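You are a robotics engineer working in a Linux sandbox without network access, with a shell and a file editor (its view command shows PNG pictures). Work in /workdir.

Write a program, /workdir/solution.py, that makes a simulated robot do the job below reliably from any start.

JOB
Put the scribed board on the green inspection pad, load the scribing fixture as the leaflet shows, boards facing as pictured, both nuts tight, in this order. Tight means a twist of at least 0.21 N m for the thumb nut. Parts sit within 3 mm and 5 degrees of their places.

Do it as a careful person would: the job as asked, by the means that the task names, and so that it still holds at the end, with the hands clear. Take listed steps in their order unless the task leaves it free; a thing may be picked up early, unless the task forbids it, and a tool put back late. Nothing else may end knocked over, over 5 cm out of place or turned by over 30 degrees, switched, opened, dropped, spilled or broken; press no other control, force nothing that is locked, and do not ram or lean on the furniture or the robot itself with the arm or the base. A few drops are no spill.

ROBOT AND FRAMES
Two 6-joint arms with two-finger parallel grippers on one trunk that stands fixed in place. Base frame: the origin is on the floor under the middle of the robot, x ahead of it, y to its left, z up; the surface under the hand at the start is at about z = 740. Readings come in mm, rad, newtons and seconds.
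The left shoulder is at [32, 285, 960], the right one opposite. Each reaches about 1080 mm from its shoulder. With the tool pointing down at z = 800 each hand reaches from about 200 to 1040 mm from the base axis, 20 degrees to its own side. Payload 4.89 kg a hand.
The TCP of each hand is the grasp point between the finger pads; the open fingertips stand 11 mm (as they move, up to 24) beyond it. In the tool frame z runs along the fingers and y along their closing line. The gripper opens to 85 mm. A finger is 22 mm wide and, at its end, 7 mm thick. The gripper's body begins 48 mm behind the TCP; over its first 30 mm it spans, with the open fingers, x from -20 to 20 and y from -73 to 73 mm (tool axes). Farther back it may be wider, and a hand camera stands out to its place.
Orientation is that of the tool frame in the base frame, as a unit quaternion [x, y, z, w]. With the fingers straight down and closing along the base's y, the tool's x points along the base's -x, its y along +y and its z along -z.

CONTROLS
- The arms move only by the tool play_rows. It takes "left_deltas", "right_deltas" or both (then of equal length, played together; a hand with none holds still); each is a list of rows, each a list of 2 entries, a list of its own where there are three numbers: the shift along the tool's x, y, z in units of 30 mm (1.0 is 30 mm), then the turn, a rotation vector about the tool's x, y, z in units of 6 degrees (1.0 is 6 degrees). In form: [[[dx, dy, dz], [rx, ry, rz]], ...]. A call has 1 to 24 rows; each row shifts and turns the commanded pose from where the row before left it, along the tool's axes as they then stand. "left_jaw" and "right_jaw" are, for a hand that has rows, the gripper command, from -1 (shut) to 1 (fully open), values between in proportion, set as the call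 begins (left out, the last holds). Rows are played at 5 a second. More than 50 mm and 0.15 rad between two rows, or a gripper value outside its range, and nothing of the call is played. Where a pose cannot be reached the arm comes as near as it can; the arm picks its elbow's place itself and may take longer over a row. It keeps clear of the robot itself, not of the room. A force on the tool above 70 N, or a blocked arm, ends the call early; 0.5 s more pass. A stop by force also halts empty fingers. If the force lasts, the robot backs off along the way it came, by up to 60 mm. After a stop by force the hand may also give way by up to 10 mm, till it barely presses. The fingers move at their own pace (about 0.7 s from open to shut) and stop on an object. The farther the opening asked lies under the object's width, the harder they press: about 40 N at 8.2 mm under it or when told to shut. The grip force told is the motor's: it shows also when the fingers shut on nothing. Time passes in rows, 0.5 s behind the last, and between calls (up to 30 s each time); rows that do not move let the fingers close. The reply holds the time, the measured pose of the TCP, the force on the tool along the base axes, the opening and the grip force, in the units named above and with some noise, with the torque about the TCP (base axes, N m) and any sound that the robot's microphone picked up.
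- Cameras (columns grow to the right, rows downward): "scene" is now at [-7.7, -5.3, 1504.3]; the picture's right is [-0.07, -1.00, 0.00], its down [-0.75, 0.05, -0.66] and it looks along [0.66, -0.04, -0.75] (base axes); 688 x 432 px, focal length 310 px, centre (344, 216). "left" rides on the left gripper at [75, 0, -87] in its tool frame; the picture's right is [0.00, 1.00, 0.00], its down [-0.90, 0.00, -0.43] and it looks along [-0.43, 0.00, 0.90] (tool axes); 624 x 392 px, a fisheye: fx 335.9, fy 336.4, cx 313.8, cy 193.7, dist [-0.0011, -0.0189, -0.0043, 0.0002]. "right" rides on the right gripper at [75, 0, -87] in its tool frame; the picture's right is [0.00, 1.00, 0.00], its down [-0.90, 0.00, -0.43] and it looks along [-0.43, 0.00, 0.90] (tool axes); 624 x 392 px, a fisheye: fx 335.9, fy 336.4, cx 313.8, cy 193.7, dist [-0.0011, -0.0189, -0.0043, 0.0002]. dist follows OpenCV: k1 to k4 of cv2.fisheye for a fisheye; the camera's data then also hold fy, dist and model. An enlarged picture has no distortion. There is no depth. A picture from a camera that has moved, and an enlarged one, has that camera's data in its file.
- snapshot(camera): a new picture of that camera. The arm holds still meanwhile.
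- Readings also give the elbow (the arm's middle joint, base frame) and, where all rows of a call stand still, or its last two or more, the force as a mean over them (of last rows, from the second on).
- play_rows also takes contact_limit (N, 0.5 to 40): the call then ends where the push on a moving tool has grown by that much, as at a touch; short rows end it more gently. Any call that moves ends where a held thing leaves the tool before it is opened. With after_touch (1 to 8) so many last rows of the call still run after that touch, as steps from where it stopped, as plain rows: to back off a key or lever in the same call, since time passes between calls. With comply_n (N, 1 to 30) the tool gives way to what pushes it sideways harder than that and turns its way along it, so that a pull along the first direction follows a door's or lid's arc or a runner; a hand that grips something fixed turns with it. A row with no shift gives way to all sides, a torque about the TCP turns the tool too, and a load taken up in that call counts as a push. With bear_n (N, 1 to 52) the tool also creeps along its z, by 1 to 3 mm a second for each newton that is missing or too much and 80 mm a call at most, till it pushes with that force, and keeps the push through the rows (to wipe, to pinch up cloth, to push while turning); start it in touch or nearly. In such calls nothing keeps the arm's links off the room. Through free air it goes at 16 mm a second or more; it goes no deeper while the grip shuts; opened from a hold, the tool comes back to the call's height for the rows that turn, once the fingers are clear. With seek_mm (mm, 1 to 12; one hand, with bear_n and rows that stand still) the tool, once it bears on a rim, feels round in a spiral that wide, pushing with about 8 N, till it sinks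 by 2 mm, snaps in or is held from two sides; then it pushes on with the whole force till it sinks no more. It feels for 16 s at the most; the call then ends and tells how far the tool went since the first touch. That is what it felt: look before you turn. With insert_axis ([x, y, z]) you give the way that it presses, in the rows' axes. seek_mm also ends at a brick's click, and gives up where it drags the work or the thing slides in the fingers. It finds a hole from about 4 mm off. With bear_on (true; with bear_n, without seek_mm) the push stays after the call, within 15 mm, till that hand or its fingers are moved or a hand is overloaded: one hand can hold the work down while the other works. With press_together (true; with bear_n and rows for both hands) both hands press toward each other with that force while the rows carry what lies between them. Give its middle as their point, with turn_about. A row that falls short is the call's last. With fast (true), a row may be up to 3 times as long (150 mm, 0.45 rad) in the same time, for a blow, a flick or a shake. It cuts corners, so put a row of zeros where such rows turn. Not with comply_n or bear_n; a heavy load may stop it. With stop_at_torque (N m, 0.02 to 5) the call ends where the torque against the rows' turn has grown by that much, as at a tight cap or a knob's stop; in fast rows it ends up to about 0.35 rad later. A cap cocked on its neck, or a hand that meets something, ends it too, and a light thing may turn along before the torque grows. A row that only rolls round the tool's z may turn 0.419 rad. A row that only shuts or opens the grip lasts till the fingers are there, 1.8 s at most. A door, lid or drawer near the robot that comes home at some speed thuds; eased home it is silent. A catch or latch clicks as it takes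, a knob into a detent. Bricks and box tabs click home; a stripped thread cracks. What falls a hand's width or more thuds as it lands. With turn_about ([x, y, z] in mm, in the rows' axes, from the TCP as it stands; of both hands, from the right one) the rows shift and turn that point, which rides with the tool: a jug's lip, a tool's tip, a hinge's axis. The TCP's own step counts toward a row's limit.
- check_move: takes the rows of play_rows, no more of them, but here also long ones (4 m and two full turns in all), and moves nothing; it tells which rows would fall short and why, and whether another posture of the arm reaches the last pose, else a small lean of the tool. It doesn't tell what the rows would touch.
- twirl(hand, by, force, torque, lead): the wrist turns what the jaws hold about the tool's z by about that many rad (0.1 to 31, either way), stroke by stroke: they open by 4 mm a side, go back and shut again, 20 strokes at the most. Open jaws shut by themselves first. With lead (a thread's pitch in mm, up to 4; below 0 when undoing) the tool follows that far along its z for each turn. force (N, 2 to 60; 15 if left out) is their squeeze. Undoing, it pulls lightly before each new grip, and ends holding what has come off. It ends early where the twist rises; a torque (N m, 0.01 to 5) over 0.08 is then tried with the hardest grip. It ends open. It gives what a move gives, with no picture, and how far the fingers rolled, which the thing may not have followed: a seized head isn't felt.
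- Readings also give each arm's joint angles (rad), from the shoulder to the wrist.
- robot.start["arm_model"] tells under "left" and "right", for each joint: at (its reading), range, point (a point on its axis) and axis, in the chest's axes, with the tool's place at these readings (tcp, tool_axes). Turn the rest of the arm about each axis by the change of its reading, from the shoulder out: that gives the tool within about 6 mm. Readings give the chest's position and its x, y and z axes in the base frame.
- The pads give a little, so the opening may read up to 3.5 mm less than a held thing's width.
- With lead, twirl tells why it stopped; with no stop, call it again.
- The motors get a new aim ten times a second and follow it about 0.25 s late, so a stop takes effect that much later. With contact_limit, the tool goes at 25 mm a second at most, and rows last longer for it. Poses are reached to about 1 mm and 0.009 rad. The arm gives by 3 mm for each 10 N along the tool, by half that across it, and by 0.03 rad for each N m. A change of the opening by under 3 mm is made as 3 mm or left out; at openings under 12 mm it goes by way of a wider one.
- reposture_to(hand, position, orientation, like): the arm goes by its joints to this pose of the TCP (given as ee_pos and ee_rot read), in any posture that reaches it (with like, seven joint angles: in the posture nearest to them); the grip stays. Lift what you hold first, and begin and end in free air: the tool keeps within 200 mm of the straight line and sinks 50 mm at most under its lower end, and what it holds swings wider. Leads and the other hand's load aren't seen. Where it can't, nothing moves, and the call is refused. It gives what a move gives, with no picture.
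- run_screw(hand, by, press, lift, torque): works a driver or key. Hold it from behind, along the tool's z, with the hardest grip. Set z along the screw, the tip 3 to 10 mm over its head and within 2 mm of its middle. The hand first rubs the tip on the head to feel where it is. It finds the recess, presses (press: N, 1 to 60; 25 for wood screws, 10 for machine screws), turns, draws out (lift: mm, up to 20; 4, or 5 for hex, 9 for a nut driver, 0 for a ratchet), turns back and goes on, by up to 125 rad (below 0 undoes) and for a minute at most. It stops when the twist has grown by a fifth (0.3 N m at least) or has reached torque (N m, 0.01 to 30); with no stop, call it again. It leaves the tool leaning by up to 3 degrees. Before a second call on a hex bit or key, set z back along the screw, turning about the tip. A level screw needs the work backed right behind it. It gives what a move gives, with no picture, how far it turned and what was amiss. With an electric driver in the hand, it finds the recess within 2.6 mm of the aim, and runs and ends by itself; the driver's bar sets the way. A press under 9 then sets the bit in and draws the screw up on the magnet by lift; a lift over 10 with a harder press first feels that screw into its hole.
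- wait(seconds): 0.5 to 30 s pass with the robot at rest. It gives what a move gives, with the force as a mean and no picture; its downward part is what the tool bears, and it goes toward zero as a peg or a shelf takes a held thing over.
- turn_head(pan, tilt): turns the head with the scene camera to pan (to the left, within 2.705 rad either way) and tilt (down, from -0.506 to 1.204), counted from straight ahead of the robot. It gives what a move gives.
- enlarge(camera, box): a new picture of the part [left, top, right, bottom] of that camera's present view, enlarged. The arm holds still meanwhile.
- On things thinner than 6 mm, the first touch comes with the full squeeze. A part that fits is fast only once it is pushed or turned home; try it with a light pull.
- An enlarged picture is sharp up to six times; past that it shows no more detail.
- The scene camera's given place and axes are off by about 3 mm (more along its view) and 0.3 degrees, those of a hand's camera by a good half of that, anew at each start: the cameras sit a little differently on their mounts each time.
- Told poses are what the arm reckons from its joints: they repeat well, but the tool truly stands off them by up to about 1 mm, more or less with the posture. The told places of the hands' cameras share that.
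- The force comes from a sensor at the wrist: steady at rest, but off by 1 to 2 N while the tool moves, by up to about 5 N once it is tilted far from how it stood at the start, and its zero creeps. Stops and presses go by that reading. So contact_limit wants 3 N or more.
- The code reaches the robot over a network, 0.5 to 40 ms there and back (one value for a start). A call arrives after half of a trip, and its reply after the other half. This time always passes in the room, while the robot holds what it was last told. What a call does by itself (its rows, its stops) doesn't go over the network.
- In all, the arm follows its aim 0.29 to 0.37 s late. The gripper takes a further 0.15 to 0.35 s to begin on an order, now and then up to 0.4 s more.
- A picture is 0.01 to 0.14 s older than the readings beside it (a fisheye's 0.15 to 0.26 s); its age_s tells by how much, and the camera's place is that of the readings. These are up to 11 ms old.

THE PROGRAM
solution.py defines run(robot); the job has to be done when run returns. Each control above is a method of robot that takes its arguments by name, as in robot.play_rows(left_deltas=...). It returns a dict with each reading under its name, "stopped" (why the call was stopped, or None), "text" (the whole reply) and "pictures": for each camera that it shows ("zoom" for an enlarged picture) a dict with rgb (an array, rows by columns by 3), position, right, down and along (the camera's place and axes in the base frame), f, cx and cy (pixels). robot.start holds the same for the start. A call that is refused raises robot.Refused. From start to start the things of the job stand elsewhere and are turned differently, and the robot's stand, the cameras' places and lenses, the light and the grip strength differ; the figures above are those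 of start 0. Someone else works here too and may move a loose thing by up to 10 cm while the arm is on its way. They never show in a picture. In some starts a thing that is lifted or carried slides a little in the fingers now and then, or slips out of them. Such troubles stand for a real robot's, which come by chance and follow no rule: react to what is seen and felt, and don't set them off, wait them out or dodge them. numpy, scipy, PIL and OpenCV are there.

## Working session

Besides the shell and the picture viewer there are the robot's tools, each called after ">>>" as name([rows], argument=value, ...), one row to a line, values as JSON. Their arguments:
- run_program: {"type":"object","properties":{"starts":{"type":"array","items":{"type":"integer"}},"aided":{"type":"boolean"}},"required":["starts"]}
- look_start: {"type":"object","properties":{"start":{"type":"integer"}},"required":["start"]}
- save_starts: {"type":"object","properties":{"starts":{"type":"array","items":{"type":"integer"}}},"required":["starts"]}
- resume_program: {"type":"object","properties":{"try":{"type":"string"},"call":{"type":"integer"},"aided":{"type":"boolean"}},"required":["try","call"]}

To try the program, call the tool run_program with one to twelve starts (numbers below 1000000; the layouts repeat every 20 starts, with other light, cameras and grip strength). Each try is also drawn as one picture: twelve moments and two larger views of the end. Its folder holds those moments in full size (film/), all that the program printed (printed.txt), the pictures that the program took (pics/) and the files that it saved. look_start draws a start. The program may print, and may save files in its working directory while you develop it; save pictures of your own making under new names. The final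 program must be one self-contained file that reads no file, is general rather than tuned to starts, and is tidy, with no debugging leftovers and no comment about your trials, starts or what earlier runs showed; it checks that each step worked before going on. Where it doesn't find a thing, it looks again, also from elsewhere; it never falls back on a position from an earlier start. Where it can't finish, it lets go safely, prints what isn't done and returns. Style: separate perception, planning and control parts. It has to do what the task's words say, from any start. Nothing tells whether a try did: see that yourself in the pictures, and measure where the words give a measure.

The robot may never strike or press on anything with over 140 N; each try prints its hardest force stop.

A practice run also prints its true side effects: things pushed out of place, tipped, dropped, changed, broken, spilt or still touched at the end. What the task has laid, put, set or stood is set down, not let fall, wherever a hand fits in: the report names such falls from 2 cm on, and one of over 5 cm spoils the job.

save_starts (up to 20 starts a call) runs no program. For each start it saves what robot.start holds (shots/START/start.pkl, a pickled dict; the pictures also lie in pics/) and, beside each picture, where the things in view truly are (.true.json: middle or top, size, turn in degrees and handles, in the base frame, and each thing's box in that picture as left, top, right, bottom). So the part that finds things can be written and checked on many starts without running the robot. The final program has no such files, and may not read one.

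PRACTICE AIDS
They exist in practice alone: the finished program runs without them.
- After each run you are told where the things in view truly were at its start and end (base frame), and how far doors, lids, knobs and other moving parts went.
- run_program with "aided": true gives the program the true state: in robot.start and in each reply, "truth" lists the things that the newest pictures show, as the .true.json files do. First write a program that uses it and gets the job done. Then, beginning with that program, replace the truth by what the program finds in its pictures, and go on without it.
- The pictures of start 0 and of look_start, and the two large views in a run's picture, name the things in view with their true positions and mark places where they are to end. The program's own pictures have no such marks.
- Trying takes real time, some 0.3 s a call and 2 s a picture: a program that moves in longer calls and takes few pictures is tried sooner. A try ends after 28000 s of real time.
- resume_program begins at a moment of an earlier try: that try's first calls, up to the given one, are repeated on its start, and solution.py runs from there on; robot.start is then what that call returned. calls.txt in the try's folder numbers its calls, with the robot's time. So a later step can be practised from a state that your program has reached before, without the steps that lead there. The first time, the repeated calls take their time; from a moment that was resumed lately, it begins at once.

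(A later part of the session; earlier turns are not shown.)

```bash
cd /workdir && cat src/00*.py 2>/dev/null; cat src/10_geometry.py
```

```text
"""Unload the scribed board and load the scribing fixture as its leaflet shows.

Order of work: scribed board to the green pad, six copper boards into the nests
(large copper field toward the fence), two locating pins into the bushes, the
window mask over pins and studs, two thumb nuts screwed tight.

Lengths are in mm and angles in rad. A pose is a 4 x 4 matrix. The frame of a
part lies in the middle of its top face, with z up.
"""
from collections import namedtuple

import cv2
import numpy as np
from scipy.optimize import least_squares
from scipy.spatial import cKDTree
from scipy.spatial.transform import Rotation

# =============================================================================
# Geometry: poses and the dimensions of the things
# =============================================================================

TABLE_Z, TABLE_X, TABLE_Y = 740.0, (330.0, 1020.0), (-590.0, 590.0)
POINT_DOWN = np.diag([-1.0, 1.0, -1.0, 1.0])

# The fixture's frame lies level with the nests' tops, x toward the fence.
NEST_HEIGHT = 24.0
BASE_HALF, BASE_TOP = (80.0, 138.0), -10.0
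NESTS = [(x, y) for x in (36.0, -36.0) for y in (-64.0, 0.0, 64.0)]
NEST_HALF = (23.0, 11.0)
NEST_DOTS = np.array([(x + d, y, 0.0) for x, y in NESTS for d in (-14, 0, 14)])
GUIDE_PINS = [(x + i * a, y + j * b) for x, y in NESTS for a, b in ((29, 13), (21, 21))
              for i in (-1, 1) for j in (-1, 1)]
GUIDE_TOP = 4.0
BUSHES, BUSH_RADIUS, BUSH_TOP = [(-52.0, 113.0), (52.0, -113.0)], 9.0, 2.0
STUDS, STUD_TOP, SPACER_RADIUS, SPACER_TOP = [(0.0, 113.0), (0.0, -113.0)], 22.0, 8.0, 5.0
FENCE_X, FENCE_TOP = (80.0, 92.0), 26.0

# The leaflet leans back somewhere behind this line of the fixture's frame.
LEAFLET_FOOT, LEAFLET_SLOPE, LEAFLET_SPAN, LEAFLET_HEIGHT = 108.0, 0.5, (-225.0, 340.0), 270.0

BOARD_HALF, BOARD_THICKNESS = (27.0, 19.0), 1.6
BOARD_COPPER = [(13.0, 0.0, 11.0, 16.0)] + [(-14.0, y, 10.0, 3.5) for y in (-12.5, 0, 12.5)]
SCRIBED_COPPER = [(x, y, 6.0, 6.5) for x in (-18, 0, 18) for y in (-9.5, 9.5)]
FEED_HEIGHT, PAD_HEIGHT, PAD_HALF = 18.0, 2.0, (45.0, 75.0)

PIN_RADIUS, PIN_LENGTH, PIN_CHAMFER = 5.0, 44.0, 1.5
HOLDER_HALF, HOLDER_HEIGHT, HOLDER_FLOOR, HOLDER_HOLES = (95.0, 22.5), 16.0, 4.0, (27.0, 72.0)

MASK_HALF, MASK_HEIGHT, MASK_SEAT = (70.0, 130.0), 6.3, 8.3
MASK_WINDOWS = [(x, y, 17.0, 15.0) for x, y in NESTS]
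MASK_HOLES = [(x, y, 5.5) for x, y in BUSHES] + [(x, y, 4.25) for x, y in STUDS]
HANDLE_HALF, HANDLE_HEIGHT = (6.0, 32.0), 23.7

NUT_RADIUS, NUT_HEIGHT, NUT_RIM, NUT_BORE, THREAD_PITCH = 13.8, 14.6, 10.0, 3.25, 1.0


def pose(position=(0.0, 0.0, 0.0), yaw=0.0, turn=None):
    """Pose at a position, turned about z or by a rotation vector."""
    matrix = np.eye(4)
    matrix[:3, :3] = Rotation.from_rotvec([0, 0, yaw] if turn is None else turn).as_matrix()
    matrix[:3, 3] = position
    return matrix


def inverse(frame):
    return np.linalg.inv(frame)


def apply(frame, points):
    return np.asarray(points, float) @ frame[:3, :3].T + frame[:3, 3]


def shifted(frame, shift):
    """The pose moved along the base axes."""
    return pose(shift) @ frame


def raised(frame, height):
    return shifted(frame, (0, 0, height))


def turn_between(first, second):
    """Rotation vector, in base axes, from the first pose to the second."""
    return Rotation.from_matrix(second[:3, :3] @ first[:3, :3].T).as_rotvec()


def yaw_of(frame):
    """Turn about the vertical that is left when the tilt is taken out."""
    return float(np.arctan2(frame[1, 0] - frame[0, 1], frame[0, 0] + frame[1, 1]))


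def tilt_of(frame):
    return float(np.arccos(np.clip(frame[2, 2], -1, 1)))


def levelled(frame):
    return pose(frame[:3, 3], yaw_of(frame))


def distance(first, second):
    """Level distance between two poses."""
    return float(np.linalg.norm(first[:2, 3] - second[:2, 3]))


def wrap(angle):
    return (angle + np.pi) % (2 * np.pi) - np.pi


def corners(half_x, half_y, heights=(0.0,)):
    return np.array([(i * half_x, j * half_y, z) for i in (-1, 1) for j in (-1, 1) for z in heights])


def tip_reach(opening):
    """How far the fingertips stand beyond the TCP; they swing on 57 mm links."""
    return np.sqrt(57.15 ** 2 - (opening / 2 - 6.0) ** 2) - 33.0


def gripper_boxes(opening):
    """Boxes (low corner, high corner) in the tool frame that enclose the gripper."""
    tip, inner = tip_reach(opening), opening / 2
    boxes = [((-40, -73, -160), (40, 73, -48))]
    for half_width, thickness, start, end in ((11, 7.5, tip - 6, tip), (11, 11, tip - 12, tip - 5),
                                              (11, 14, tip - 40, tip - 11), (20, 34, -48, tip - 38)):
        boxes.append(((-half_width, inner, start), (half_width, inner + thickness, end)))
        boxes.append(((-half_width, -inner - thickness, start), (half_width, -inner, end)))
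    return np.array(boxes, float)
```

```bash
cd /workdir && cat src/20_perception.py
```

```text
# =============================================================================
# Perception: pictures in, poses out
# =============================================================================

TABLE_COLOUR = np.array([124.0, 129.0, 139.0])
HUES = {"copper": (5, 30, 0.38), "brass": (31, 66, 0.45), "green": (95, 165, 0.28),
        "blue": (200, 240, 0.36)}

Match = namedtuple("Match", "score pose")
Fit = namedtuple("Fit", "pose support visible")
Edges = namedtuple("Edges", "points along outward channel sign")


def camera_pose(picture):
    frame = pose(picture["position"])
    frame[:3, :3] = np.column_stack([picture["right"], picture["down"], picture["along"]])
    return frame


def to_pixels(lens, local):
    """Pixels of points given in a camera's frame, through its own lens."""
    x, y, z = np.moveaxis(local, -1, 0)
    if lens.get("model") == "fisheye":
        radius = np.maximum(np.hypot(x, y), 1e-9)
        angle = np.arctan2(radius, z)
        scale = angle * np.polyval([*lens["dist"][::-1], 1.0], angle ** 2) / radius
    else:
        scale = 1.0 / np.maximum(z, 1e-3)
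    return np.stack([lens["cx"] + lens["f"] * x * scale,
                     lens["cy"] + lens.get("fy", lens["f"]) * y * scale], -1)


def sample(image, pixels, outside=None):
    """Image values at the pixels; beyond the image, the given value or the nearest."""
    if not pixels.size:
        return np.zeros(pixels.shape[:-1])
    pixels = pixels.astype(np.float32)
    return cv2.remap(image, pixels[..., 0], pixels[..., 1], cv2.INTER_LINEAR, borderValue=outside or 0,
                     borderMode=cv2.BORDER_REPLICATE if outside is None else cv2.BORDER_CONSTANT)


def white_balance(picture):
    """Channel gains that give the table top its known colour."""
    grid = np.mgrid[330:760:6, -520:520:6]
    table = np.stack([grid[0], grid[1], np.full(grid[0].shape, TABLE_Z)], -1)
    pixels = to_pixels(picture, apply(inverse(camera_pose(picture)), table))
    colours = sample(picture["rgb"], pixels, 0).reshape(-1, 3).astype(float)
    colours = colours[(colours.min(1) > 55) & (colours.min(1) > 0.72 * colours.max(1))]
    return TABLE_COLOUR / np.median(colours, axis=0)


class View:
    """A white-balanced picture with the pose of its camera."""

    def __init__(self, picture, gains, mount=np.eye(4), tool=None, opening=None):
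        self.lens = picture
        self.told = camera_pose(picture)
        self.pose = self.told @ mount
        self.tool, self.opening = tool, opening
        self.rgb = cv2.GaussianBlur((picture["rgb"] * gains).astype(np.float32), (0, 0), 0.8)
        self._channels = {}

    @property
    def eye(self):
        return self.pose[:3, 3]

    def project(self, points):
        return to_pixels(self.lens, apply(inverse(self.pose), points))

    def scale(self, point):
        """Pixels per mm at a point."""
        return self.lens["f"] / max(apply(inverse(self.pose), point)[2], 1.0)

    def at_height(self, point, z):
        """The point of height z on the same line of sight."""
        ray = point - self.eye
        return self.eye + ray * (z - self.eye[2]) / ray[2]

    def sees(self, points):
        """Which points are in the picture and not behind the hand's own gripper."""
        pixels = self.project(points)
        height, width = self.rgb.shape[:2]
        seen = np.all((pixels > 4) & (pixels < (width - 5, height - 5)), axis=-1)
        if self.tool is not None:
            eye = apply(inverse(self.tool), self.eye)
            rays = apply(inverse(self.tool), points) - eye + 1e-9
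            for low, high in gripper_boxes(self.opening):
                first, second = (low - 1.5 - eye) / rays, (high + 1.5 - eye) / rays
                enter = np.minimum(first, second).max(-1)
                seen &= ~((enter < np.maximum(first, second).min(-1)) & (enter < 1))
        return seen

    def channel(self, name):
        if name not in self._channels:
            self._channels[name] = self._make_channel(name).astype(np.float32)
        return self._channels[name]

    def _make_channel(self, name):
        red, green, blue = np.moveaxis(self.rgb, -1, 0)
        if name in HUES:
            low, high, least = HUES[name]
            hue, saturation, value = np.moveaxis(cv2.cvtColor(self.rgb, cv2.COLOR_RGB2HSV), -1, 0)
            return (hue > low) & (hue < high) & (saturation > least) & (value > 40)
        return {"grey": lambda: (red + green + blue) / 3, "white": lambda: blue,
                "yellowness": lambda: (red + green) / 2 - blue, "blueness": lambda: blue - red,
                "greenness": lambda: green - (red + blue) / 2,
                "dark": lambda: np.clip((120 - self.channel("grey")) / 40, 0, 1)}[name]()

    def rectify(self, name, frame, half, step):
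        """A channel on the x-y plane of a frame; rows run along x, columns along y."""
        counts = np.round(np.array(half) / step).astype(int)
        grid = np.mgrid[-counts[0]:counts[0] + 1, -counts[1]:counts[1] + 1] * step
        points = np.stack([grid[0], grid[1], np.zeros(grid[0].shape)], -1)
        image = self.channel(name)
        blur = 0.4 * step * self.scale(frame[:3, 3])
        if blur > 1:
            image = cv2.GaussianBlur(image, (0, 0), blur)
        outside = TABLE_COLOUR.mean() if name == "grey" else 0.0
        return sample(image, self.project(apply(frame, points)), outside), points


# ---- Finding things: patterns matched in rectified pictures ------------------

Pattern = namedtuple("Pattern", "channel radius step yaws least regions")


def in_rectangles(x, y, rectangles, margin=0.0):
    return np.any([(abs(x - cx) < hx + margin) & (abs(y - cy) < hy + margin)
                   for cx, cy, hx, hy in rectangles], axis=0)


def board_regions(copper):
    def regions(x, y):
        field = in_rectangles(x, y, copper)
        return field, in_rectangles(x, y, [(0, 0, *BOARD_HALF)], 1.0) & ~field
    return regions


def slab_regions(half, margin, holes=()):
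    def regions(x, y):
        solid = in_rectangles(x, y, [(0, 0, *half)])
        if holes:
            solid &= ~in_rectangles(x, y, holes)
        return solid, in_rectangles(x, y, [(0, 0, *half)], margin) & ~solid
    return regions


def fixture_regions(x, y):
    nests = in_rectangles(x, y, [(*nest, *NEST_HALF) for nest in NESTS])
    return in_rectangles(x, y, [(0, 0, *BASE_HALF)], -8.0) & ~nests, nests


def nut_regions(x, y):
    radius = np.hypot(x, y)
    return (radius > 5) & (radius < NUT_RADIUS), (radius > NUT_RADIUS + 6) & (radius < 24)


def degrees(start, stop, step):
    return np.radians(np.arange(start, stop, step))


FIXTURE_PATTERN = Pattern("dark", 160, 2.0, degrees(-45, 46, 3), 0.6, fixture_regions)
PAD_PATTERN = Pattern("green", 105, 2.0, degrees(-90, 90, 5), 0.5, slab_regions(PAD_HALF, 10))
MASK_PATTERN = Pattern("blue", 165, 2.0, degrees(-90, 90, 2), 0.55,
                       slab_regions(MASK_HALF, 10, MASK_WINDOWS))
HOLDER_PATTERN = Pattern("grey", 115, 1.5, degrees(0, 180, 2), 42, slab_regions(HOLDER_HALF, 10))
BOARD_PATTERN = Pattern("copper", 35, 1.0, degrees(0, 360, 4), 0.5, board_regions(BOARD_COPPER))
SCRIBED_PATTERN = Pattern("copper", 35, 1.0, degrees(-90, 90, 4), 0.5, board_regions(SCRIBED_COPPER))
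NUT_PATTERN = Pattern("brass", 25, 1.0, [0.0], 0.6, nut_regions)


def match(view, pattern, centre, half, apart):
    """Places on a level plane where the pattern fits, best first.

    The score is the channel's mean inside the pattern less its mean around it.
    """
    frame = pose(centre)
    image, points = view.rectify(pattern.channel, frame, np.add(half, (pattern.radius,) * 2),
                                 pattern.step)
    count = int(round(pattern.radius / pattern.step))
    u, v = np.mgrid[-count:count + 1, -count:count + 1] * pattern.step
    points = points[count:-count, count:-count]
    scores, yaws = np.full(points.shape[:2], -np.inf), np.zeros(points.shape[:2])
    for yaw in pattern.yaws:
        c, s = np.cos(yaw), np.sin(yaw)
        inside, around = pattern.regions(c * u + s * v, c * v - s * u)
        weights = (inside / inside.sum() - around / around.sum()).astype(np.float32)
        score = cv2.matchTemplate(image, weights, cv2.TM_CCORR)
        yaws[score > scores] = yaw
        scores = np.maximum(scores, score)
    found = []
    while scores.max() > pattern.least:
        best = np.unravel_index(scores.argmax(), scores.shape)
        near = np.linalg.norm(points - points[best], axis=-1)
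        top = (near < 4 * pattern.step) & (scores > 0.98 * scores[best])
        found.append(Match(scores[best], pose(apply(frame, points[top].mean(0)), yaws[best])))
        scores[near < apart] = -np.inf
    return found


def shown_on_leaflet(view, point, fixture):
    """Whether the line of sight to a point passes where the leaflet may stand."""
    eye, target = apply(inverse(fixture), [view.eye, point]) + (0, 0, NEST_HEIGHT)
    before, behind = (p[0] - LEAFLET_FOOT - LEAFLET_SLOPE * p[2] for p in (eye, target))
    if before >= 0 or behind <= 0:
        return False
    crossing = eye + (target - eye) * before / (before - behind)
    return LEAFLET_SPAN[0] < crossing[1] < LEAFLET_SPAN[1] and crossing[2] < LEAFLET_HEIGHT


# ---- Measuring things: outlines fitted to the edges in pictures --------------

def line_edges(start, end, outward, channel, sign, spacing):
    """Edge points on a line; with sign 1 the channel falls outward, with 0 either way."""
    start, end = np.array(start, float), np.array(end, float)
    length = np.linalg.norm(end - start)
    shares = np.linspace(1.2 / length, 1 - 1.2 / length, max(2, int(length / spacing)))[:, None]
    ones = np.ones_like(shares)
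    return Edges(start + shares * (end - start), ones * (end - start) / length,
                 ones * np.array(outward, float), channel, sign)


def rectangle_edges(rectangle, channel, sign, spacing):
    x, y, hx, hy = rectangle
    return ([line_edges((x + i * hx, y - hy, 0), (x + i * hx, y + hy, 0), (i, 0, 0), channel, sign, spacing)
             for i in (-1, 1)] +
            [line_edges((x - hx, y + j * hy, 0), (x + hx, y + j * hy, 0), (0, j, 0), channel, sign, spacing)
             for j in (-1, 1)])


def arc_edges(centre, radius, channel, sign, count, middle=0.0, half_span=np.pi):
    angles = middle + half_span * (2 * (np.arange(count) + 0.5) / count - 1)
    outward = np.stack([np.cos(angles), np.sin(angles), np.zeros(count)], -1)
    return Edges(np.add(centre, radius * outward), np.cross((0, 0, 1.0), outward), outward, channel, sign)


def cylinder_edges(eye, radius, top, bottom, channel, sign, spacing):
    """Outline of a cylinder about z as seen from an eye above it."""
    facing = np.arctan2(eye[1], eye[0])
    grazing = np.arccos(min(radius / max(np.hypot(eye[0], eye[1]), 1e-6), 1.0))
    count = int(np.pi * radius / spacing)
    edges = [arc_edges((0, 0, top), radius, channel, sign, count, facing + np.pi, np.pi - grazing)]
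    if grazing > 1.0:
        edges.append(arc_edges((0, 0, bottom), radius, channel, sign, count, facing, grazing))
        for angle in (facing - grazing, facing + grazing):
            side = np.array([np.cos(angle), np.sin(angle), 0.0])
            edges.append(line_edges(radius * side + (0, 0, top), radius * side + (0, 0, bottom),
                                    side, channel, sign, spacing))
    return edges


def board_outline(copper):
    edges = [e for field in copper for e in rectangle_edges(field, "white", -1, 2.0)]
    return lambda eye: edges


def holder_outline(eye):
    return rectangle_edges((0, 0, *HOLDER_HALF), "grey", 1, 3.0)


def pad_outline(eye):
    return rectangle_edges((0, 0, *PAD_HALF), "greenness", 1, 3.0)


def mask_outline(eye):
    """Edges of the mask's top face that hide what lies below them, as seen from the eye."""
    edges = rectangle_edges((0, 0, *MASK_HALF), "blueness", 1, 4.0)
    edges += [e for window in MASK_WINDOWS for e in rectangle_edges(window, "blueness", -1, 3.0)]
    edges += [arc_edges((x, y, 0), radius, "blueness", -1, 16) for x, y, radius in MASK_HOLES]
    clean = []
    for e in edges:
        rays = eye - e.points
        behind_handle = e.points + rays * (HANDLE_HEIGHT / rays[:, 2:])
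        hidden = np.any([in_rectangles(*(e.points + share * (behind_handle - e.points))[:, :2].T,
                                       [(0, 0, *HANDLE_HALF)], 1.5) for share in np.linspace(0, 1, 6)], axis=0)
        keep = (e.sign * np.sum(rays * e.outward, -1) < 0) & ~hidden
        clean.append(Edges(e.points[keep], e.along[keep], e.outward[keep], e.channel, e.sign))
    return clean


def nut_outline(eye):
    facing = np.arctan2(eye[1], eye[0])
    return (cylinder_edges(eye, NUT_RADIUS, -0.4, -NUT_RIM, "yellowness", 1, 1.2) +
            [arc_edges((0, 0, 0), NUT_BORE, "yellowness", -1, 30)] +
            [arc_edges((0, 0, -0.4), NUT_RADIUS, "yellowness", 1, 20, facing, 1.2)] * int(np.hypot(*eye[:2]) > 30))


def pin_outline(free_length):
    """Outline of a pin of which this length, from its top, is in the open."""
    def outline(eye):
        bottom = -min(free_length, PIN_LENGTH - PIN_CHAMFER)
        return (cylinder_edges(eye, PIN_RADIUS, -PIN_CHAMFER, bottom, "grey", 0, 0.8) +
                [arc_edges((0, 0, 0), PIN_RADIUS - PIN_CHAMFER, "grey", 0, 30)])
    return outline


def find_edge_points(view, frame, outline, reach):
    """Search the picture across each visible outline point for its edge.

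    Returns which points are visible and, for those, the points, the pixels found,
    the normals in the picture, the edges' signs and which of them have an edge.
    """
    parts = [e for e in outline(apply(inverse(frame), view.eye)) if len(e.points)]
    points, along, outward = (np.vstack([e[k] for e in parts]) for k in range(3))
    names = np.concatenate([[e.channel] * len(e.points) for e in parts])
    signs = np.concatenate([[e.sign] * len(e.points) for e in parts])
    seen = view.sees(apply(frame, points))
    points, along, outward, names, signs = (a[seen] for a in (points, along, outward, names, signs))
    pixels = view.project(apply(frame, points))
    tangents = view.project(apply(frame, points + 0.05 * along)) - pixels
    tangents /= np.linalg.norm(tangents, axis=1, keepdims=True) + 1e-12
    normals = tangents[:, ::-1] * (1, -1)
    normals *= np.sign(np.sum(normals * (view.project(apply(frame, points + 0.05 * outward)) - pixels), 1))[:, None]

    span = int(np.ceil(reach * view.scale(frame[:3, 3]))) + 2
    steps = np.arange(-span - 1, span + 2)
    profiles = np.zeros((len(points), len(steps)))
    for name in set(names):
        rows = names == name
        for aside in (-2, 0, 2):
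            middle = pixels[rows] + aside * tangents[rows]
            profiles[rows] += sample(view.channel(name), middle[:, None] + steps[:, None] * normals[rows, None]) / 3
    slopes = profiles[:, :-2] - profiles[:, 2:]
    slopes = np.where(signs[:, None] == 0, abs(slopes), slopes * signs[:, None])
    peaks = (slopes[:, 1:-1] >= slopes[:, :-2]) & (slopes[:, 1:-1] >= slopes[:, 2:])
    merit = peaks * slopes[:, 1:-1] * np.exp(-(steps[2:-2] / span) ** 2)
    best, rows = merit.argmax(1) + 1, np.arange(len(points))
    before, peak, after = slopes[rows, best - 1], slopes[rows, best], slopes[rows, best + 1]
    offsets = steps[best + 1] + np.clip(0.5 * (before - after) / (before - 2 * peak + after - 1e-9), -1, 1)
    found = (merit.max(1, initial=0) > 0) & (peak > np.where(signs == 0, 3.0, 6.0))
    return seen, points, pixels + offsets[:, None] * normals, normals, signs, found


def fit_outline(views, outline, start, freedom, reaches):
    """Move a pose till its outline lies on the edges in the pictures.

    freedom gives how far the pose may be off at the start: shifts along and
    turns about its own axes. Support is the share of the visible outline with an edge.
    """
    freedom = np.append(freedom, 0.5)
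    change, support = np.zeros(7), 0.0

    def placed(values):
        return start @ pose(values[:3], turn=values[3:6])

    for reach in reaches:
        searches = [(view, *find_edge_points(view, placed(change), outline, reach)) for view in views]
        found = np.concatenate([search[-1] for search in searches])
        if found.sum() < 15:
            return Fit(start, 0.0, 0.0)
        pixel = 1.0 / np.mean([view.scale(start[:3, 3]) for view in views])

        def misses(values):
            frame = placed(values)
            return pixel * np.concatenate(
                [np.sum((view.project(apply(frame, points)) - pixels) * normals, 1) + signs * values[6]
                 for view, _, points, pixels, normals, signs, _ in searches])[found]

        width = max(0.2 * reach, 0.7 * pixel)
        for _ in range(4):
            miss = misses(change)
            slopes = np.column_stack([(misses(change + step) - miss) / 1e-5 for step in 1e-5 * np.eye(7)])
            weights = 1.0 / (1.0 + (miss / width) ** 2) ** 2 / (3 * width) ** 2
            normal = slopes.T @ (slopes * weights[:, None]) + np.diag(freedom ** -2.0)
            change = change - np.linalg.solve(normal, slopes.T @ (weights * miss) + change / freedom ** 2)
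        support = np.sum(abs(misses(change)) < max(0.25, 1.2 * pixel)) / len(found)
    return Fit(placed(change), float(support), np.mean([search[1].mean() for search in searches]))


def find_dots(view, fixture):
    """The nests' dark dots that this view shows: their indices and their pixels."""
    indices, pixels = [], []
    for index in np.flatnonzero(view.sees(apply(fixture, NEST_DOTS))):
        frame = fixture @ pose(NEST_DOTS[index])
        patch, points = view.rectify("grey", frame, (6.0, 6.0), 0.15)
        level = np.median(patch)
        darkest = np.unravel_index(cv2.GaussianBlur(patch, (0, 0), 5).argmin(), patch.shape)
        radius = np.linalg.norm(points - points[darkest], axis=-1)
        ring = patch[(radius > 2.2) & (radius < 3.0)]
        if (abs(points[darkest]).max() > 3.8 or patch[darkest] > 0.7 * level or
                ring.min() < 0.8 * level or level < 90):
            continue
        weights = np.clip(0.9 * ring.mean() - patch, 0, None) * (radius < 2.2)
        indices.append(index)
        pixels.append(view.project(apply(frame, np.tensordot(weights, points, 2) / weights.sum())))
    return np.array(indices, int), np.array(pixels).reshape(-1, 2)


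def calibrate(sightings, fixture):
    """Camera mounting error and fixture pose from the dots in several views.

    The fixture's height is taken as given. Returns both and the typical miss in mm.
    """
    def unpack(values):
        return (pose(values[:3], turn=values[3:6]),
                fixture @ pose((values[6], values[7], 0), turn=values[8:11]))

    def misses(values):
        mount, frame = unpack(values)
        return np.concatenate([
            ((to_pixels(view.lens, apply(inverse(view.told @ mount) @ frame, NEST_DOTS[indices])) - pixels)
             / view.scale(frame[:3, 3])).ravel() for view, indices, pixels in sightings])

    spread = np.array([3, 3, 3, 0.005, 0.005, 0.005, 20, 20, 0.002, 0.002, 0.2])
    values = least_squares(lambda v: np.append(np.arcsinh(misses(v) / 0.4), v / spread), np.zeros(11),
                           x_scale=spread).x
    return (*unpack(values), float(np.median(abs(misses(values)))))


# ---- The kinds of things -----------------------------------------------------

# size: half extents and height; heights: over the table, where its top may be;
# support: the least share of its outline that has to show; twins: the turns
# about z that leave it the same.
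Kind = namedtuple("Kind", "name pattern outline size heights support twins")

HALF_TURNS, ANY_TURN = (0.0, np.pi), tuple(degrees(0, 360, 5))
BOARD = Kind("copper board", BOARD_PATTERN, board_outline(BOARD_COPPER), (*BOARD_HALF, BOARD_THICKNESS),
             (FEED_HEIGHT + 1.6, 3.0, NEST_HEIGHT + 4.0, 11.0), 0.7, (0.0,))
SCRIBED = Kind("scribed board", SCRIBED_PATTERN, board_outline(SCRIBED_COPPER), BOARD.size,
               (NEST_HEIGHT + 1.6, 3.0, 15.0), 0.7, HALF_TURNS)
PIN = Kind("locating pin", None, pin_outline(30.0), (PIN_RADIUS, PIN_RADIUS, PIN_LENGTH),
           (HOLDER_FLOOR + PIN_LENGTH,), 0.5, ANY_TURN)
MASK = Kind("window mask", MASK_PATTERN, mask_outline, (*MASK_HALF, MASK_HEIGHT),
            (MASK_HEIGHT, 20.0, 35.0), 0.6, HALF_TURNS)
NUT = Kind("thumb nut", NUT_PATTERN, nut_outline, (NUT_RADIUS, NUT_RADIUS, NUT_HEIGHT),
           (NUT_HEIGHT + 3.0, NUT_HEIGHT + 14.0, 45.0), 0.55, ANY_TURN)
HOLDER = Kind("pin holder", HOLDER_PATTERN, holder_outline, (*HOLDER_HALF, HOLDER_HEIGHT),
              (HOLDER_HEIGHT,), 0.6, HALF_TURNS)
PAD = Kind("inspection pad", PAD_PATTERN, pad_outline, (*PAD_HALF, PAD_HEIGHT), (PAD_HEIGHT,), 0.5, HALF_TURNS)

# How far a pose may be off before a fit: shifts along its axes, turns about them.
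ON_TABLE = (3.0, 3.0, 0.5, 0.003, 0.003, 0.05)
NEARBY = (2.0, 2.0, 4.0, 0.03, 0.03, 0.05)
ANYHOW = (4.0, 4.0, 8.0, 0.2, 0.2, 0.1)


def box_points(kind, frame, margin=7.0):
    """Corners of a box round a part."""
    half_x, half_y, height = kind.size
    return apply(frame, corners(half_x + margin, half_y + margin, (margin, -height - margin)))


def measure(view, kind, expected):
    """The pose of a part that should be near the expected one, or None."""
    fit = fit_outline([view], kind.outline, expected, NEARBY, (2, 1, 0.5))
    if fit.support < (1 + kind.support) / 2 or tilt_of(inverse(expected) @ fit.pose) > 0.03:
        wider = fit_outline([view], kind.outline, expected, ANYHOW, (6, 4, 2, 2, 1, 1, 0.5))
        fit = wider if wider.support > fit.support + 0.03 else fit
    return fit.pose if fit.support >= kind.support else None


def recognise(views, kind, centre, half):
    """Measured poses of the things of a kind that two close views show round a place."""
    if kind is PIN:
        holes = [pose(apply(holder, (side * along, 0, PIN.heights[0] - HOLDER_HEIGHT)))
                 for holder in recognise(views, HOLDER, centre, half) for side in (-1, 1) for along in HOLDER_HOLES]
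        fits = [fit_outline(views, PIN.outline, hole, (1, 1, 1, 0.02, 0.02, 0.001), (2, 1, 0.6)) for hole in holes]
        return [fit.pose for fit in fits if fit.support >= PIN.support]
    freedom = ON_TABLE if kind in (HOLDER, PAD) else ANYHOW
    level, apart = (*centre[:2], TABLE_Z + kind.heights[0]), 1.4 * min(kind.size[:2])
    poses = []
    for view in views:
        for found in match(view, kind.pattern, level, half, apart)[:12]:
            starts = [pose(view.at_height(found.pose[:3, 3], TABLE_Z + height), yaw_of(found.pose))
                      for height in kind.heights]
            if any(distance(start, other) < 6 for start in starts for other in poses):
                continue
            fits = []
            for start in starts:
                fits.append(fit_outline(views, kind.outline, start, freedom, (4, 3, 2, 1, 0.6)))
                if fits[-1].support > 0.93:
                    break
            fit = max(fits, key=lambda fit: fit.support)
            if (fit.support >= kind.support and fit.support * fit.visible >= 0.75 * kind.support and
                    all(distance(fit.pose, other) > 6 for other in poses)):
                poses.append(fit.pose)
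    return poses


def on_bench(view, frame, fixture):
    """Whether something seen can be a real thing on this table."""
    x, y = frame[:2, 3]
    return (TABLE_X[0] < x < TABLE_X[1] and TABLE_Y[0] < y < TABLE_Y[1] and
            not shown_on_leaflet(view, frame[:3, 3], fixture))
```

```bash
cd /workdir && cat src/30_planning.py src/40_control.py
```

```text
# =============================================================================
# Planning: grasps, routes and free places
# =============================================================================

# A way to hold a part: the tool's pose in the part's frame, and the width between the jaws.
Hold = namedtuple("Hold", "pose width merit")
Grasp = namedtuple("Grasp", "pose width opening room")

# The last, slow stretch on a part's way down to its place.
LEAD_IN = {BOARD.name: 7.0, SCRIBED.name: 8.0, PIN.name: 16.0, MASK.name: 32.0, NUT.name: 8.0}

TRAVEL_Z = TABLE_Z + 110.0
LOOK_Z = TABLE_Z + 170.0
PARKING = {"left": (470.0, 400.0, TABLE_Z + 300.0), "right": (470.0, -430.0, TABLE_Z + 300.0)}


def hand_pose(position, yaw=0.0):
    return pose(position, yaw) @ POINT_DOWN


def hand_yaw(tool):
    return yaw_of(tool @ POINT_DOWN)


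class Wrist:
    """The last joint's angle for a hand that points down, from the arm's model."""

    def __init__(self, model, chest):
        self.origin = (np.array(model["point"][0]) + chest)[:2]
        radial = np.subtract(model["tcp"], model["point"][0])[:2]
        shoulder = np.array(model["axis"][1][:2])
        self.offset = radial @ shoulder * np.sign(radial[0] * shoulder[1] - radial[1] * shoulder[0])
        self.sense = np.sign(model["axis"][-1][2])
        self.limit = min(np.abs(model["range"][-1]))
        tool = pose(np.add(model["tcp"], chest))
        tool[:3, :3] = np.transpose(model["tool_axes"])
        self.zero = model["at"][-1] - self.sense * (hand_yaw(tool) - self._heading(tool))

    def _heading(self, tool):
        x, y = tool[:2, 3] - self.origin
        return np.arctan2(y, x) - np.arcsin(np.clip(self.offset / np.hypot(x, y), -1, 1))

    def angle(self, tool):
        return wrap(self.zero + self.sense * (hand_yaw(tool) - self._heading(tool)))

    def margin(self, tool):
        return self.limit - abs(self.angle(tool))

    def yaw_change(self, start, end):
        """The turn from one pose to another that does not cross the joint's stop."""
        return (self.sense * (self.angle(end) - self.angle(start)) +
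                self._heading(end) - self._heading(start))


def interpolate(start, end, yaw_change, step, turn_step):
    """Poses after start up to end, on a straight line, turning by yaw_change."""
    level_end = pose(yaw=-yaw_change) @ end
    lean = turn_between(start, level_end)
    shift = end[:3, 3] - start[:3, 3]
    count = int(np.ceil(max(np.linalg.norm(shift) / step,
                            (abs(yaw_change) + np.linalg.norm(lean)) / turn_step, 1)))
    poses = []
    for share in np.arange(1, count + 1) / count:
        between = pose(yaw=share * yaw_change) @ pose(turn=share * lean) @ start
        between[:3, 3] = start[:3, 3] + share * shift
        poses.append(between)
    return poses


def leaflet_clearance(tool, fixture, load=0.0):
    """Distance from the hand, its camera and a load of that radius to the leaflet's zone."""
    bodies = [((0, 0, 15), max(35.0, load)), ((0, 55, -50), 25), ((0, -55, -50), 25),
              ((75, 0, -85), 32), ((0, 0, -140), 60)]
    gaps = []
    for centre, radius in bodies:
        x, y, z = apply(inverse(fixture) @ tool, centre) + (0, 0, NEST_HEIGHT)
        gaps.append(max(LEAFLET_FOOT + LEAFLET_SLOPE * z - x, LEAFLET_SPAN[0] - y, y - LEAFLET_SPAN[1],
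                        z - LEAFLET_HEIGHT) - radius)
    return min(gaps)


def route(start, end, wrist, fixture, load=0.0, height=TRAVEL_Z):
    """Waypoints up, across and down; the crossing is drawn back from the leaflet as needed."""
    height = max(height, min(start[2, 3], end[2, 3]))
    up, over = (raised(p, max(0.0, height - p[2, 3])) for p in (start, end))
    if fixture is None or (distance(start, end) < 25 and abs(wrist.yaw_change(start, end)) < 0.1):
        return [up, over, end]
    farthest = min(max(up[0, 3], over[0, 3]), TABLE_X[1] - load - 30)
    for lane in np.arange(farthest, TABLE_X[0], -15.0):
        back, ahead = (shifted(p, (min(0.0, lane - p[0, 3]), 0, 0)) for p in (up, over))
        crossing = [back] + interpolate(back, ahead, wrist.yaw_change(back, ahead), 25.0, 0.25)
        if min(leaflet_clearance(p, fixture, load) for p in crossing) >= 5:
            return [up, back, ahead, over, end]
    return [up, over, end]


def look_pose(place, fixture, height=LOOK_Z):
    """A pose from which the hand's camera sees a place and what lies round it."""
    tool = hand_pose((min(place[0] - 10, TABLE_X[1] - 130), place[1], height))
    while leaflet_clearance(tool, fixture) < 15:
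        tool = shifted(tool, (-10, 0, 0))
    return tool


def search_places():
    """Places from which the looks of a hand cover the table."""
    sides = np.arange(TABLE_Y[0] + 110, TABLE_Y[1], 190.0)
    return [np.array([x, y, TABLE_Z]) for row, x in enumerate(np.arange(TABLE_X[0] + 110, TABLE_X[1], 160.0))
            for y in sides[::(-1) ** row]]


def slab_points(half, top, centre=(0.0, 0.0), spacing=3.0):
    x, y = np.meshgrid(*(np.linspace(-h, h, int(2 * h / spacing) + 2) for h in half))
    return np.column_stack([x.ravel() + centre[0], y.ravel() + centre[1], np.full(x.size, top)])


def disc_points(radius, top, centre=(0.0, 0.0)):
    return np.vstack([arc_edges((*centre, top), r, "", 0, 24).points for r in (radius, radius / 2)])


def fixture_points():
    """Points on the fixture's upper surfaces, in its own frame."""
    fence = (FENCE_X[1] - FENCE_X[0]) / 2, BASE_HALF[1]
    return np.vstack([slab_points(BASE_HALF, BASE_TOP), slab_points(fence, FENCE_TOP, (np.mean(FENCE_X), 0))] +
                     [slab_points((11, 9), -NEST_HEIGHT + 8, (0, y)) for y in (-147, 147)] +
                     [slab_points(NEST_HALF, 0.0, nest) for nest in NESTS] +
                     [disc_points(1.75, GUIDE_TOP, pin) for pin in GUIDE_PINS] +
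                     [disc_points(BUSH_RADIUS, BUSH_TOP, bush) for bush in BUSHES] +
                     [disc_points(SPACER_RADIUS, SPACER_TOP, stud) for stud in STUDS] +
                     [disc_points(3.0, STUD_TOP, stud) for stud in STUDS])


def part_points(kind, frame):
    """Points on a part's upper surfaces, in the base frame."""
    if kind in (NUT, PIN):
        return apply(frame, disc_points(kind.size[0], 0.0))
    points = slab_points(kind.size[:2], 0.0)
    if kind is MASK:
        points = np.vstack([points, slab_points(HANDLE_HALF, HANDLE_HEIGHT)])
    return apply(frame, points)


def finger_clearance(tool, opening, width, obstacles):
    """Least distance to the obstacles while the hand comes down and shuts on a width.

    It is negative by as much as the hand would have to stay higher.
    """
    boxes = np.stack([gripper_boxes(opening), gripper_boxes(width)])
    low, high = boxes[:, :, 0].min(0), boxes[:, :, 1].max(0)
    points = apply(inverse(tool), obstacles)[:, None]
    aside = np.linalg.norm(np.maximum(np.maximum(low - points, points - high), 0)[..., :2], axis=-1)
    below = points[..., 2] - high[:, 2]
    return np.where(aside > 0, np.hypot(aside, np.maximum(below, 0)), below).min(initial=99.0)


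def ease(tool, wrist, fixture):
    """How well a pose suits the arm: wrist off its stop, hand off the leaflet, camera in front."""
    return (200 * min(wrist.margin(tool) - 0.12, 0) + 0.3 * min(leaflet_clearance(tool, fixture) - 20, 0) -
            0.5 * abs(hand_yaw(tool)))


def hold(width, tips, yaw, merit):
    """The hold that has the middle of the shut fingertips at a point of the part."""
    return Hold(pose(tips, yaw) @ hand_pose((0, 0, tip_reach(width))), width, merit)


def holds(kind):
    if kind is MASK:
        return [hold(2 * HANDLE_HALF[0], (0, 0, 3.0), yaw + np.pi / 2, 0.0) for yaw in HALF_TURNS]
    if kind is PIN:
        return [hold(2 * PIN_RADIUS, (0, 0, -20.0), yaw, 0.0) for yaw in ANY_TURN]
    if kind is NUT:
        return [hold(2 * NUT_RADIUS, (0, 0, -depth), yaw, 0.5 * depth) for yaw in ANY_TURN for depth in (10, 7, 4)]
    depths = (3.5, 2.0) if kind is SCRIBED else (6.0, 3.5, 2.0)
    return ([hold(2 * BOARD_HALF[1], (x, 0, -depth), yaw, min(1.5 * depth, 5 + 0.2 * depth) - 0.2 * abs(x))
             for yaw in HALF_TURNS for depth in depths for x in range(-20, 21, 5)] +
            [hold(2 * BOARD_HALF[0], (0, y, -depth), yaw + np.pi / 2, min(1.5 * depth, 5) - 2 - 0.2 * abs(y))
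             for yaw in HALF_TURNS for depth in depths for y in range(-12, 13, 4)])


def near(obstacles, frame, reach=75.0):
    return obstacles[np.linalg.norm(obstacles[:, :2] - frame[:2, 3], axis=1) < reach]


def can_place(tool, width, obstacles):
    """Whether the fingers have room to come down and open where the part is to go."""
    return finger_clearance(tool, width + 6, width, near(obstacles, tool)) > 0.5


def plan_grasp(kind, part, obstacles, wrist, fixture, goal):
    """The grasp with most room that suits the arm, both here and at the part's goal."""
    around = near(obstacles, part)
    options = []
    for option in holds(kind):
        tool, width = part @ option.pose, option.width
        lowest = apply(tool, corners(11, width / 2 + 7, (tip_reach(width),)))[:, 2].min()
        merit = option.merit + ease(tool, wrist, fixture) + 6 * min(lowest + 2.5 - TABLE_Z, 0)
        if kind is BOARD:
            there = goal @ option.pose
            merit += 2 * ease(there, wrist, fixture) + 5 * can_place(there, width, obstacles)
        for play in (12.0, 6.0):
            room = finger_clearance(tool, width + play, width, around)
            options.append((merit + 6 * min(room, 1.5) + min(room, 4.0) + 0.15 * play,
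                            Grasp(tool, width, width + play, room)))
    return max(options, key=lambda option: option[0])[1]


def hang(tool, load):
    """How far the lowest point of the fingers and their load lies under the TCP."""
    points = np.vstack([box_points(load.kind, load.pose, 0.0), corners(11, load.width / 2 + 8, (tip_reach(load.width),))])
    return tool[2, 3] - apply(tool, points)[:, 2].min()


def plan_placing(kind, held, goal, wrist, fixture):
    """Of the poses in which the part is at its goal, the one that suits the arm best."""
    return max((goal @ pose(yaw=yaw) for yaw in kind.twins),
               key=lambda twin: ease(twin @ inverse(held), wrist, fixture))


def free_spot(kind, obstacles, fixture, place):
    """The pose of a part set down on a bare stretch of the table, close to a given place."""
    spots = np.mgrid[TABLE_X[0] + 90:fixture[0, 3] + 20:20, TABLE_Y[0] + 90:TABLE_Y[1] - 90:20].reshape(2, -1).T
    room = cKDTree(obstacles[:, :2]).query(spots)[0] - np.hypot(*kind.size[:2])
    best = np.argmax(np.minimum(room, 50) - 0.05 * np.linalg.norm(spots - place[:2], axis=1))
    return pose((*spots[best], TABLE_Z + kind.size[2]))


def in_the_way(nut, fixture, pad):
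    """Whether a loose nut lies where boards, mask or the scribed board have to go."""
    return bool(in_rectangles(*apply(inverse(fixture), nut[:3, 3])[:2], [(0, 0, *BASE_HALF)], NUT_RADIUS + 3) or
                distance(nut, pad) < 60)


# =============================================================================
# Control: cameras and hands
# =============================================================================

STILL = [[0.0, 0.0, 0.0], [0.0, 0.0, 0.0]]

Load = namedtuple("Load", "kind pose width")


class Trouble(Exception):
    """A step went wrong, and may be tried again."""


class Impasse(Exception):
    """The job cannot be finished."""


class Camera:
    """Takes enlarged pictures of places in the room."""

    def __init__(self, robot, name):
        self.robot, self.name = robot, name
        self.lens = robot.start["pictures"][name]
        self.gains = white_balance(self.lens)
        self.mount = np.eye(4)

    def view(self, told, points, tool=None, opening=None):
        """A view that covers the points as far as the camera, at its told pose, can."""
        size = np.array(self.lens["rgb"].shape[1::-1])
        pixels = to_pixels(self.lens, apply(inverse(told @ self.mount), points))
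        low, high = np.clip(pixels.min(0), 0, size), np.clip(pixels.max(0), 0, size)
        half = np.maximum((high - low) / 2, 45)
        middle = np.clip((low + high) / 2, half, size - half)
        box = [int(round(value)) for value in (*(middle - half), *(middle + half))]
        picture = self.robot.enlarge(camera=self.name, box=box)["pictures"]["zoom"]
        return View(picture, self.gains, self.mount, tool, opening)


class Hand:
    """One arm with its gripper and camera.

    aim is the pose last asked of it; load is what it holds, with its pose in the tool frame.
    """

    def __init__(self, robot, side):
        self.robot, self.side = robot, side
        self._read(robot.start)
        self.aim = self.pose
        self.load = None
        self.wrist = Wrist(robot.start["arm_model"][side], np.array(robot.start["chest position"]))
        self.camera = Camera(robot, side)
        self._camera_in_tool = inverse(self.pose) @ camera_pose(self.camera.lens)

    def _read(self, reply):
        self.pose = pose(reply[f"{self.side}_ee_pos"],
                         turn=Rotation.from_quat(reply[f"{self.side}_ee_rot"]).as_rotvec())
        self.force = np.array(reply[f"{self.side}_wrist_force"])
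        self.opening = reply[f"{self.side}_opening"]
        self.grip_force = reply[f"{self.side}_grasp_force"]
        return reply["stopped"]

    def _play(self, rows, **options):
        """Play rows in as many calls as it takes; returns why they stopped, if they did."""
        for first in range(0, len(rows), 24):
            stopped = self._read(self.robot.play_rows(**{f"{self.side}_deltas": rows[first:first + 24]}, **options))
            if stopped:
                self.aim = self.pose
                return stopped
        return None

    def follow(self, waypoints, step=40.0, **options):
        """Go through the waypoints in straight lines; returns why it stopped, if it did."""
        rows = []
        for waypoint in waypoints:
            if np.allclose(waypoint, self.aim, atol=1e-4):
                continue
            yaw_change = self.wrist.yaw_change(self.aim, waypoint)
            for target in interpolate(self.aim, waypoint, yaw_change, step, 0.14):
                delta = inverse(self.aim) @ target
                rows.append([(delta[:3, 3] / 30.0).tolist(),
                             (turn_between(np.eye(4), delta) / np.radians(6.0)).tolist()])
                self.aim = target
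        return self._play(rows + [STILL], **options)

    def move(self, waypoints, step=40.0):
        """Follow waypoints through free air."""
        stopped = self.follow(waypoints, step)
        if stopped or np.linalg.norm(self.pose[:3, 3] - self.aim[:3, 3]) > 5:
            self.aim = self.pose
            raise Trouble(f"the {self.side} hand did not arrive: {stopped or 'out of reach'}")

    def settle(self, target):
        """Move to a pose nearby, and correct till the readings agree with it."""
        self.move([target], 10.0)
        for _ in range(3):
            miss = np.abs(self.pose[:3, 3] - target[:3, 3])
            if miss[:2].max() < 0.56 and np.abs(turn_between(self.pose, target)).max() < 0.006:
                break
            self.aim = self.pose
            self.move([target], 10.0)

    def feel(self, target, limit=4.0, step=1.5):
        """Move slowly toward a pose; returns whether something stopped the hand first."""
        return bool(self.follow([target], step, contact_limit=limit))

    def press(self, force, **options):
        """Push on along the tool, giving way to the sides."""
        self._play([STILL] * 7, bear_n=force, **options)
        self.rest()
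        self.aim = self.pose

    def grips(self, width):
        return abs(self.opening - width) < 3.5 and self.grip_force > 5

    def holds_load(self):
        return self.load is not None and self.grips(self.load.width)

    def jaws(self, opening):
        self._play([STILL], **{f"{self.side}_jaw": float(np.clip(opening / 42.5 - 1, -1, 1))})
        self.rest()

    def rest(self):
        self._read(self.robot.wait(seconds=0.5))

    def twirl(self, **options):
        """Turn what is between the jaws; returns why it stopped, if it did."""
        stopped = self._read(self.robot.twirl(hand=self.side, **options))
        self.aim = self.pose
        return stopped

    def view(self, points):
        return self.camera.view(self.pose @ self._camera_in_tool, points, self.pose, self.opening)
```

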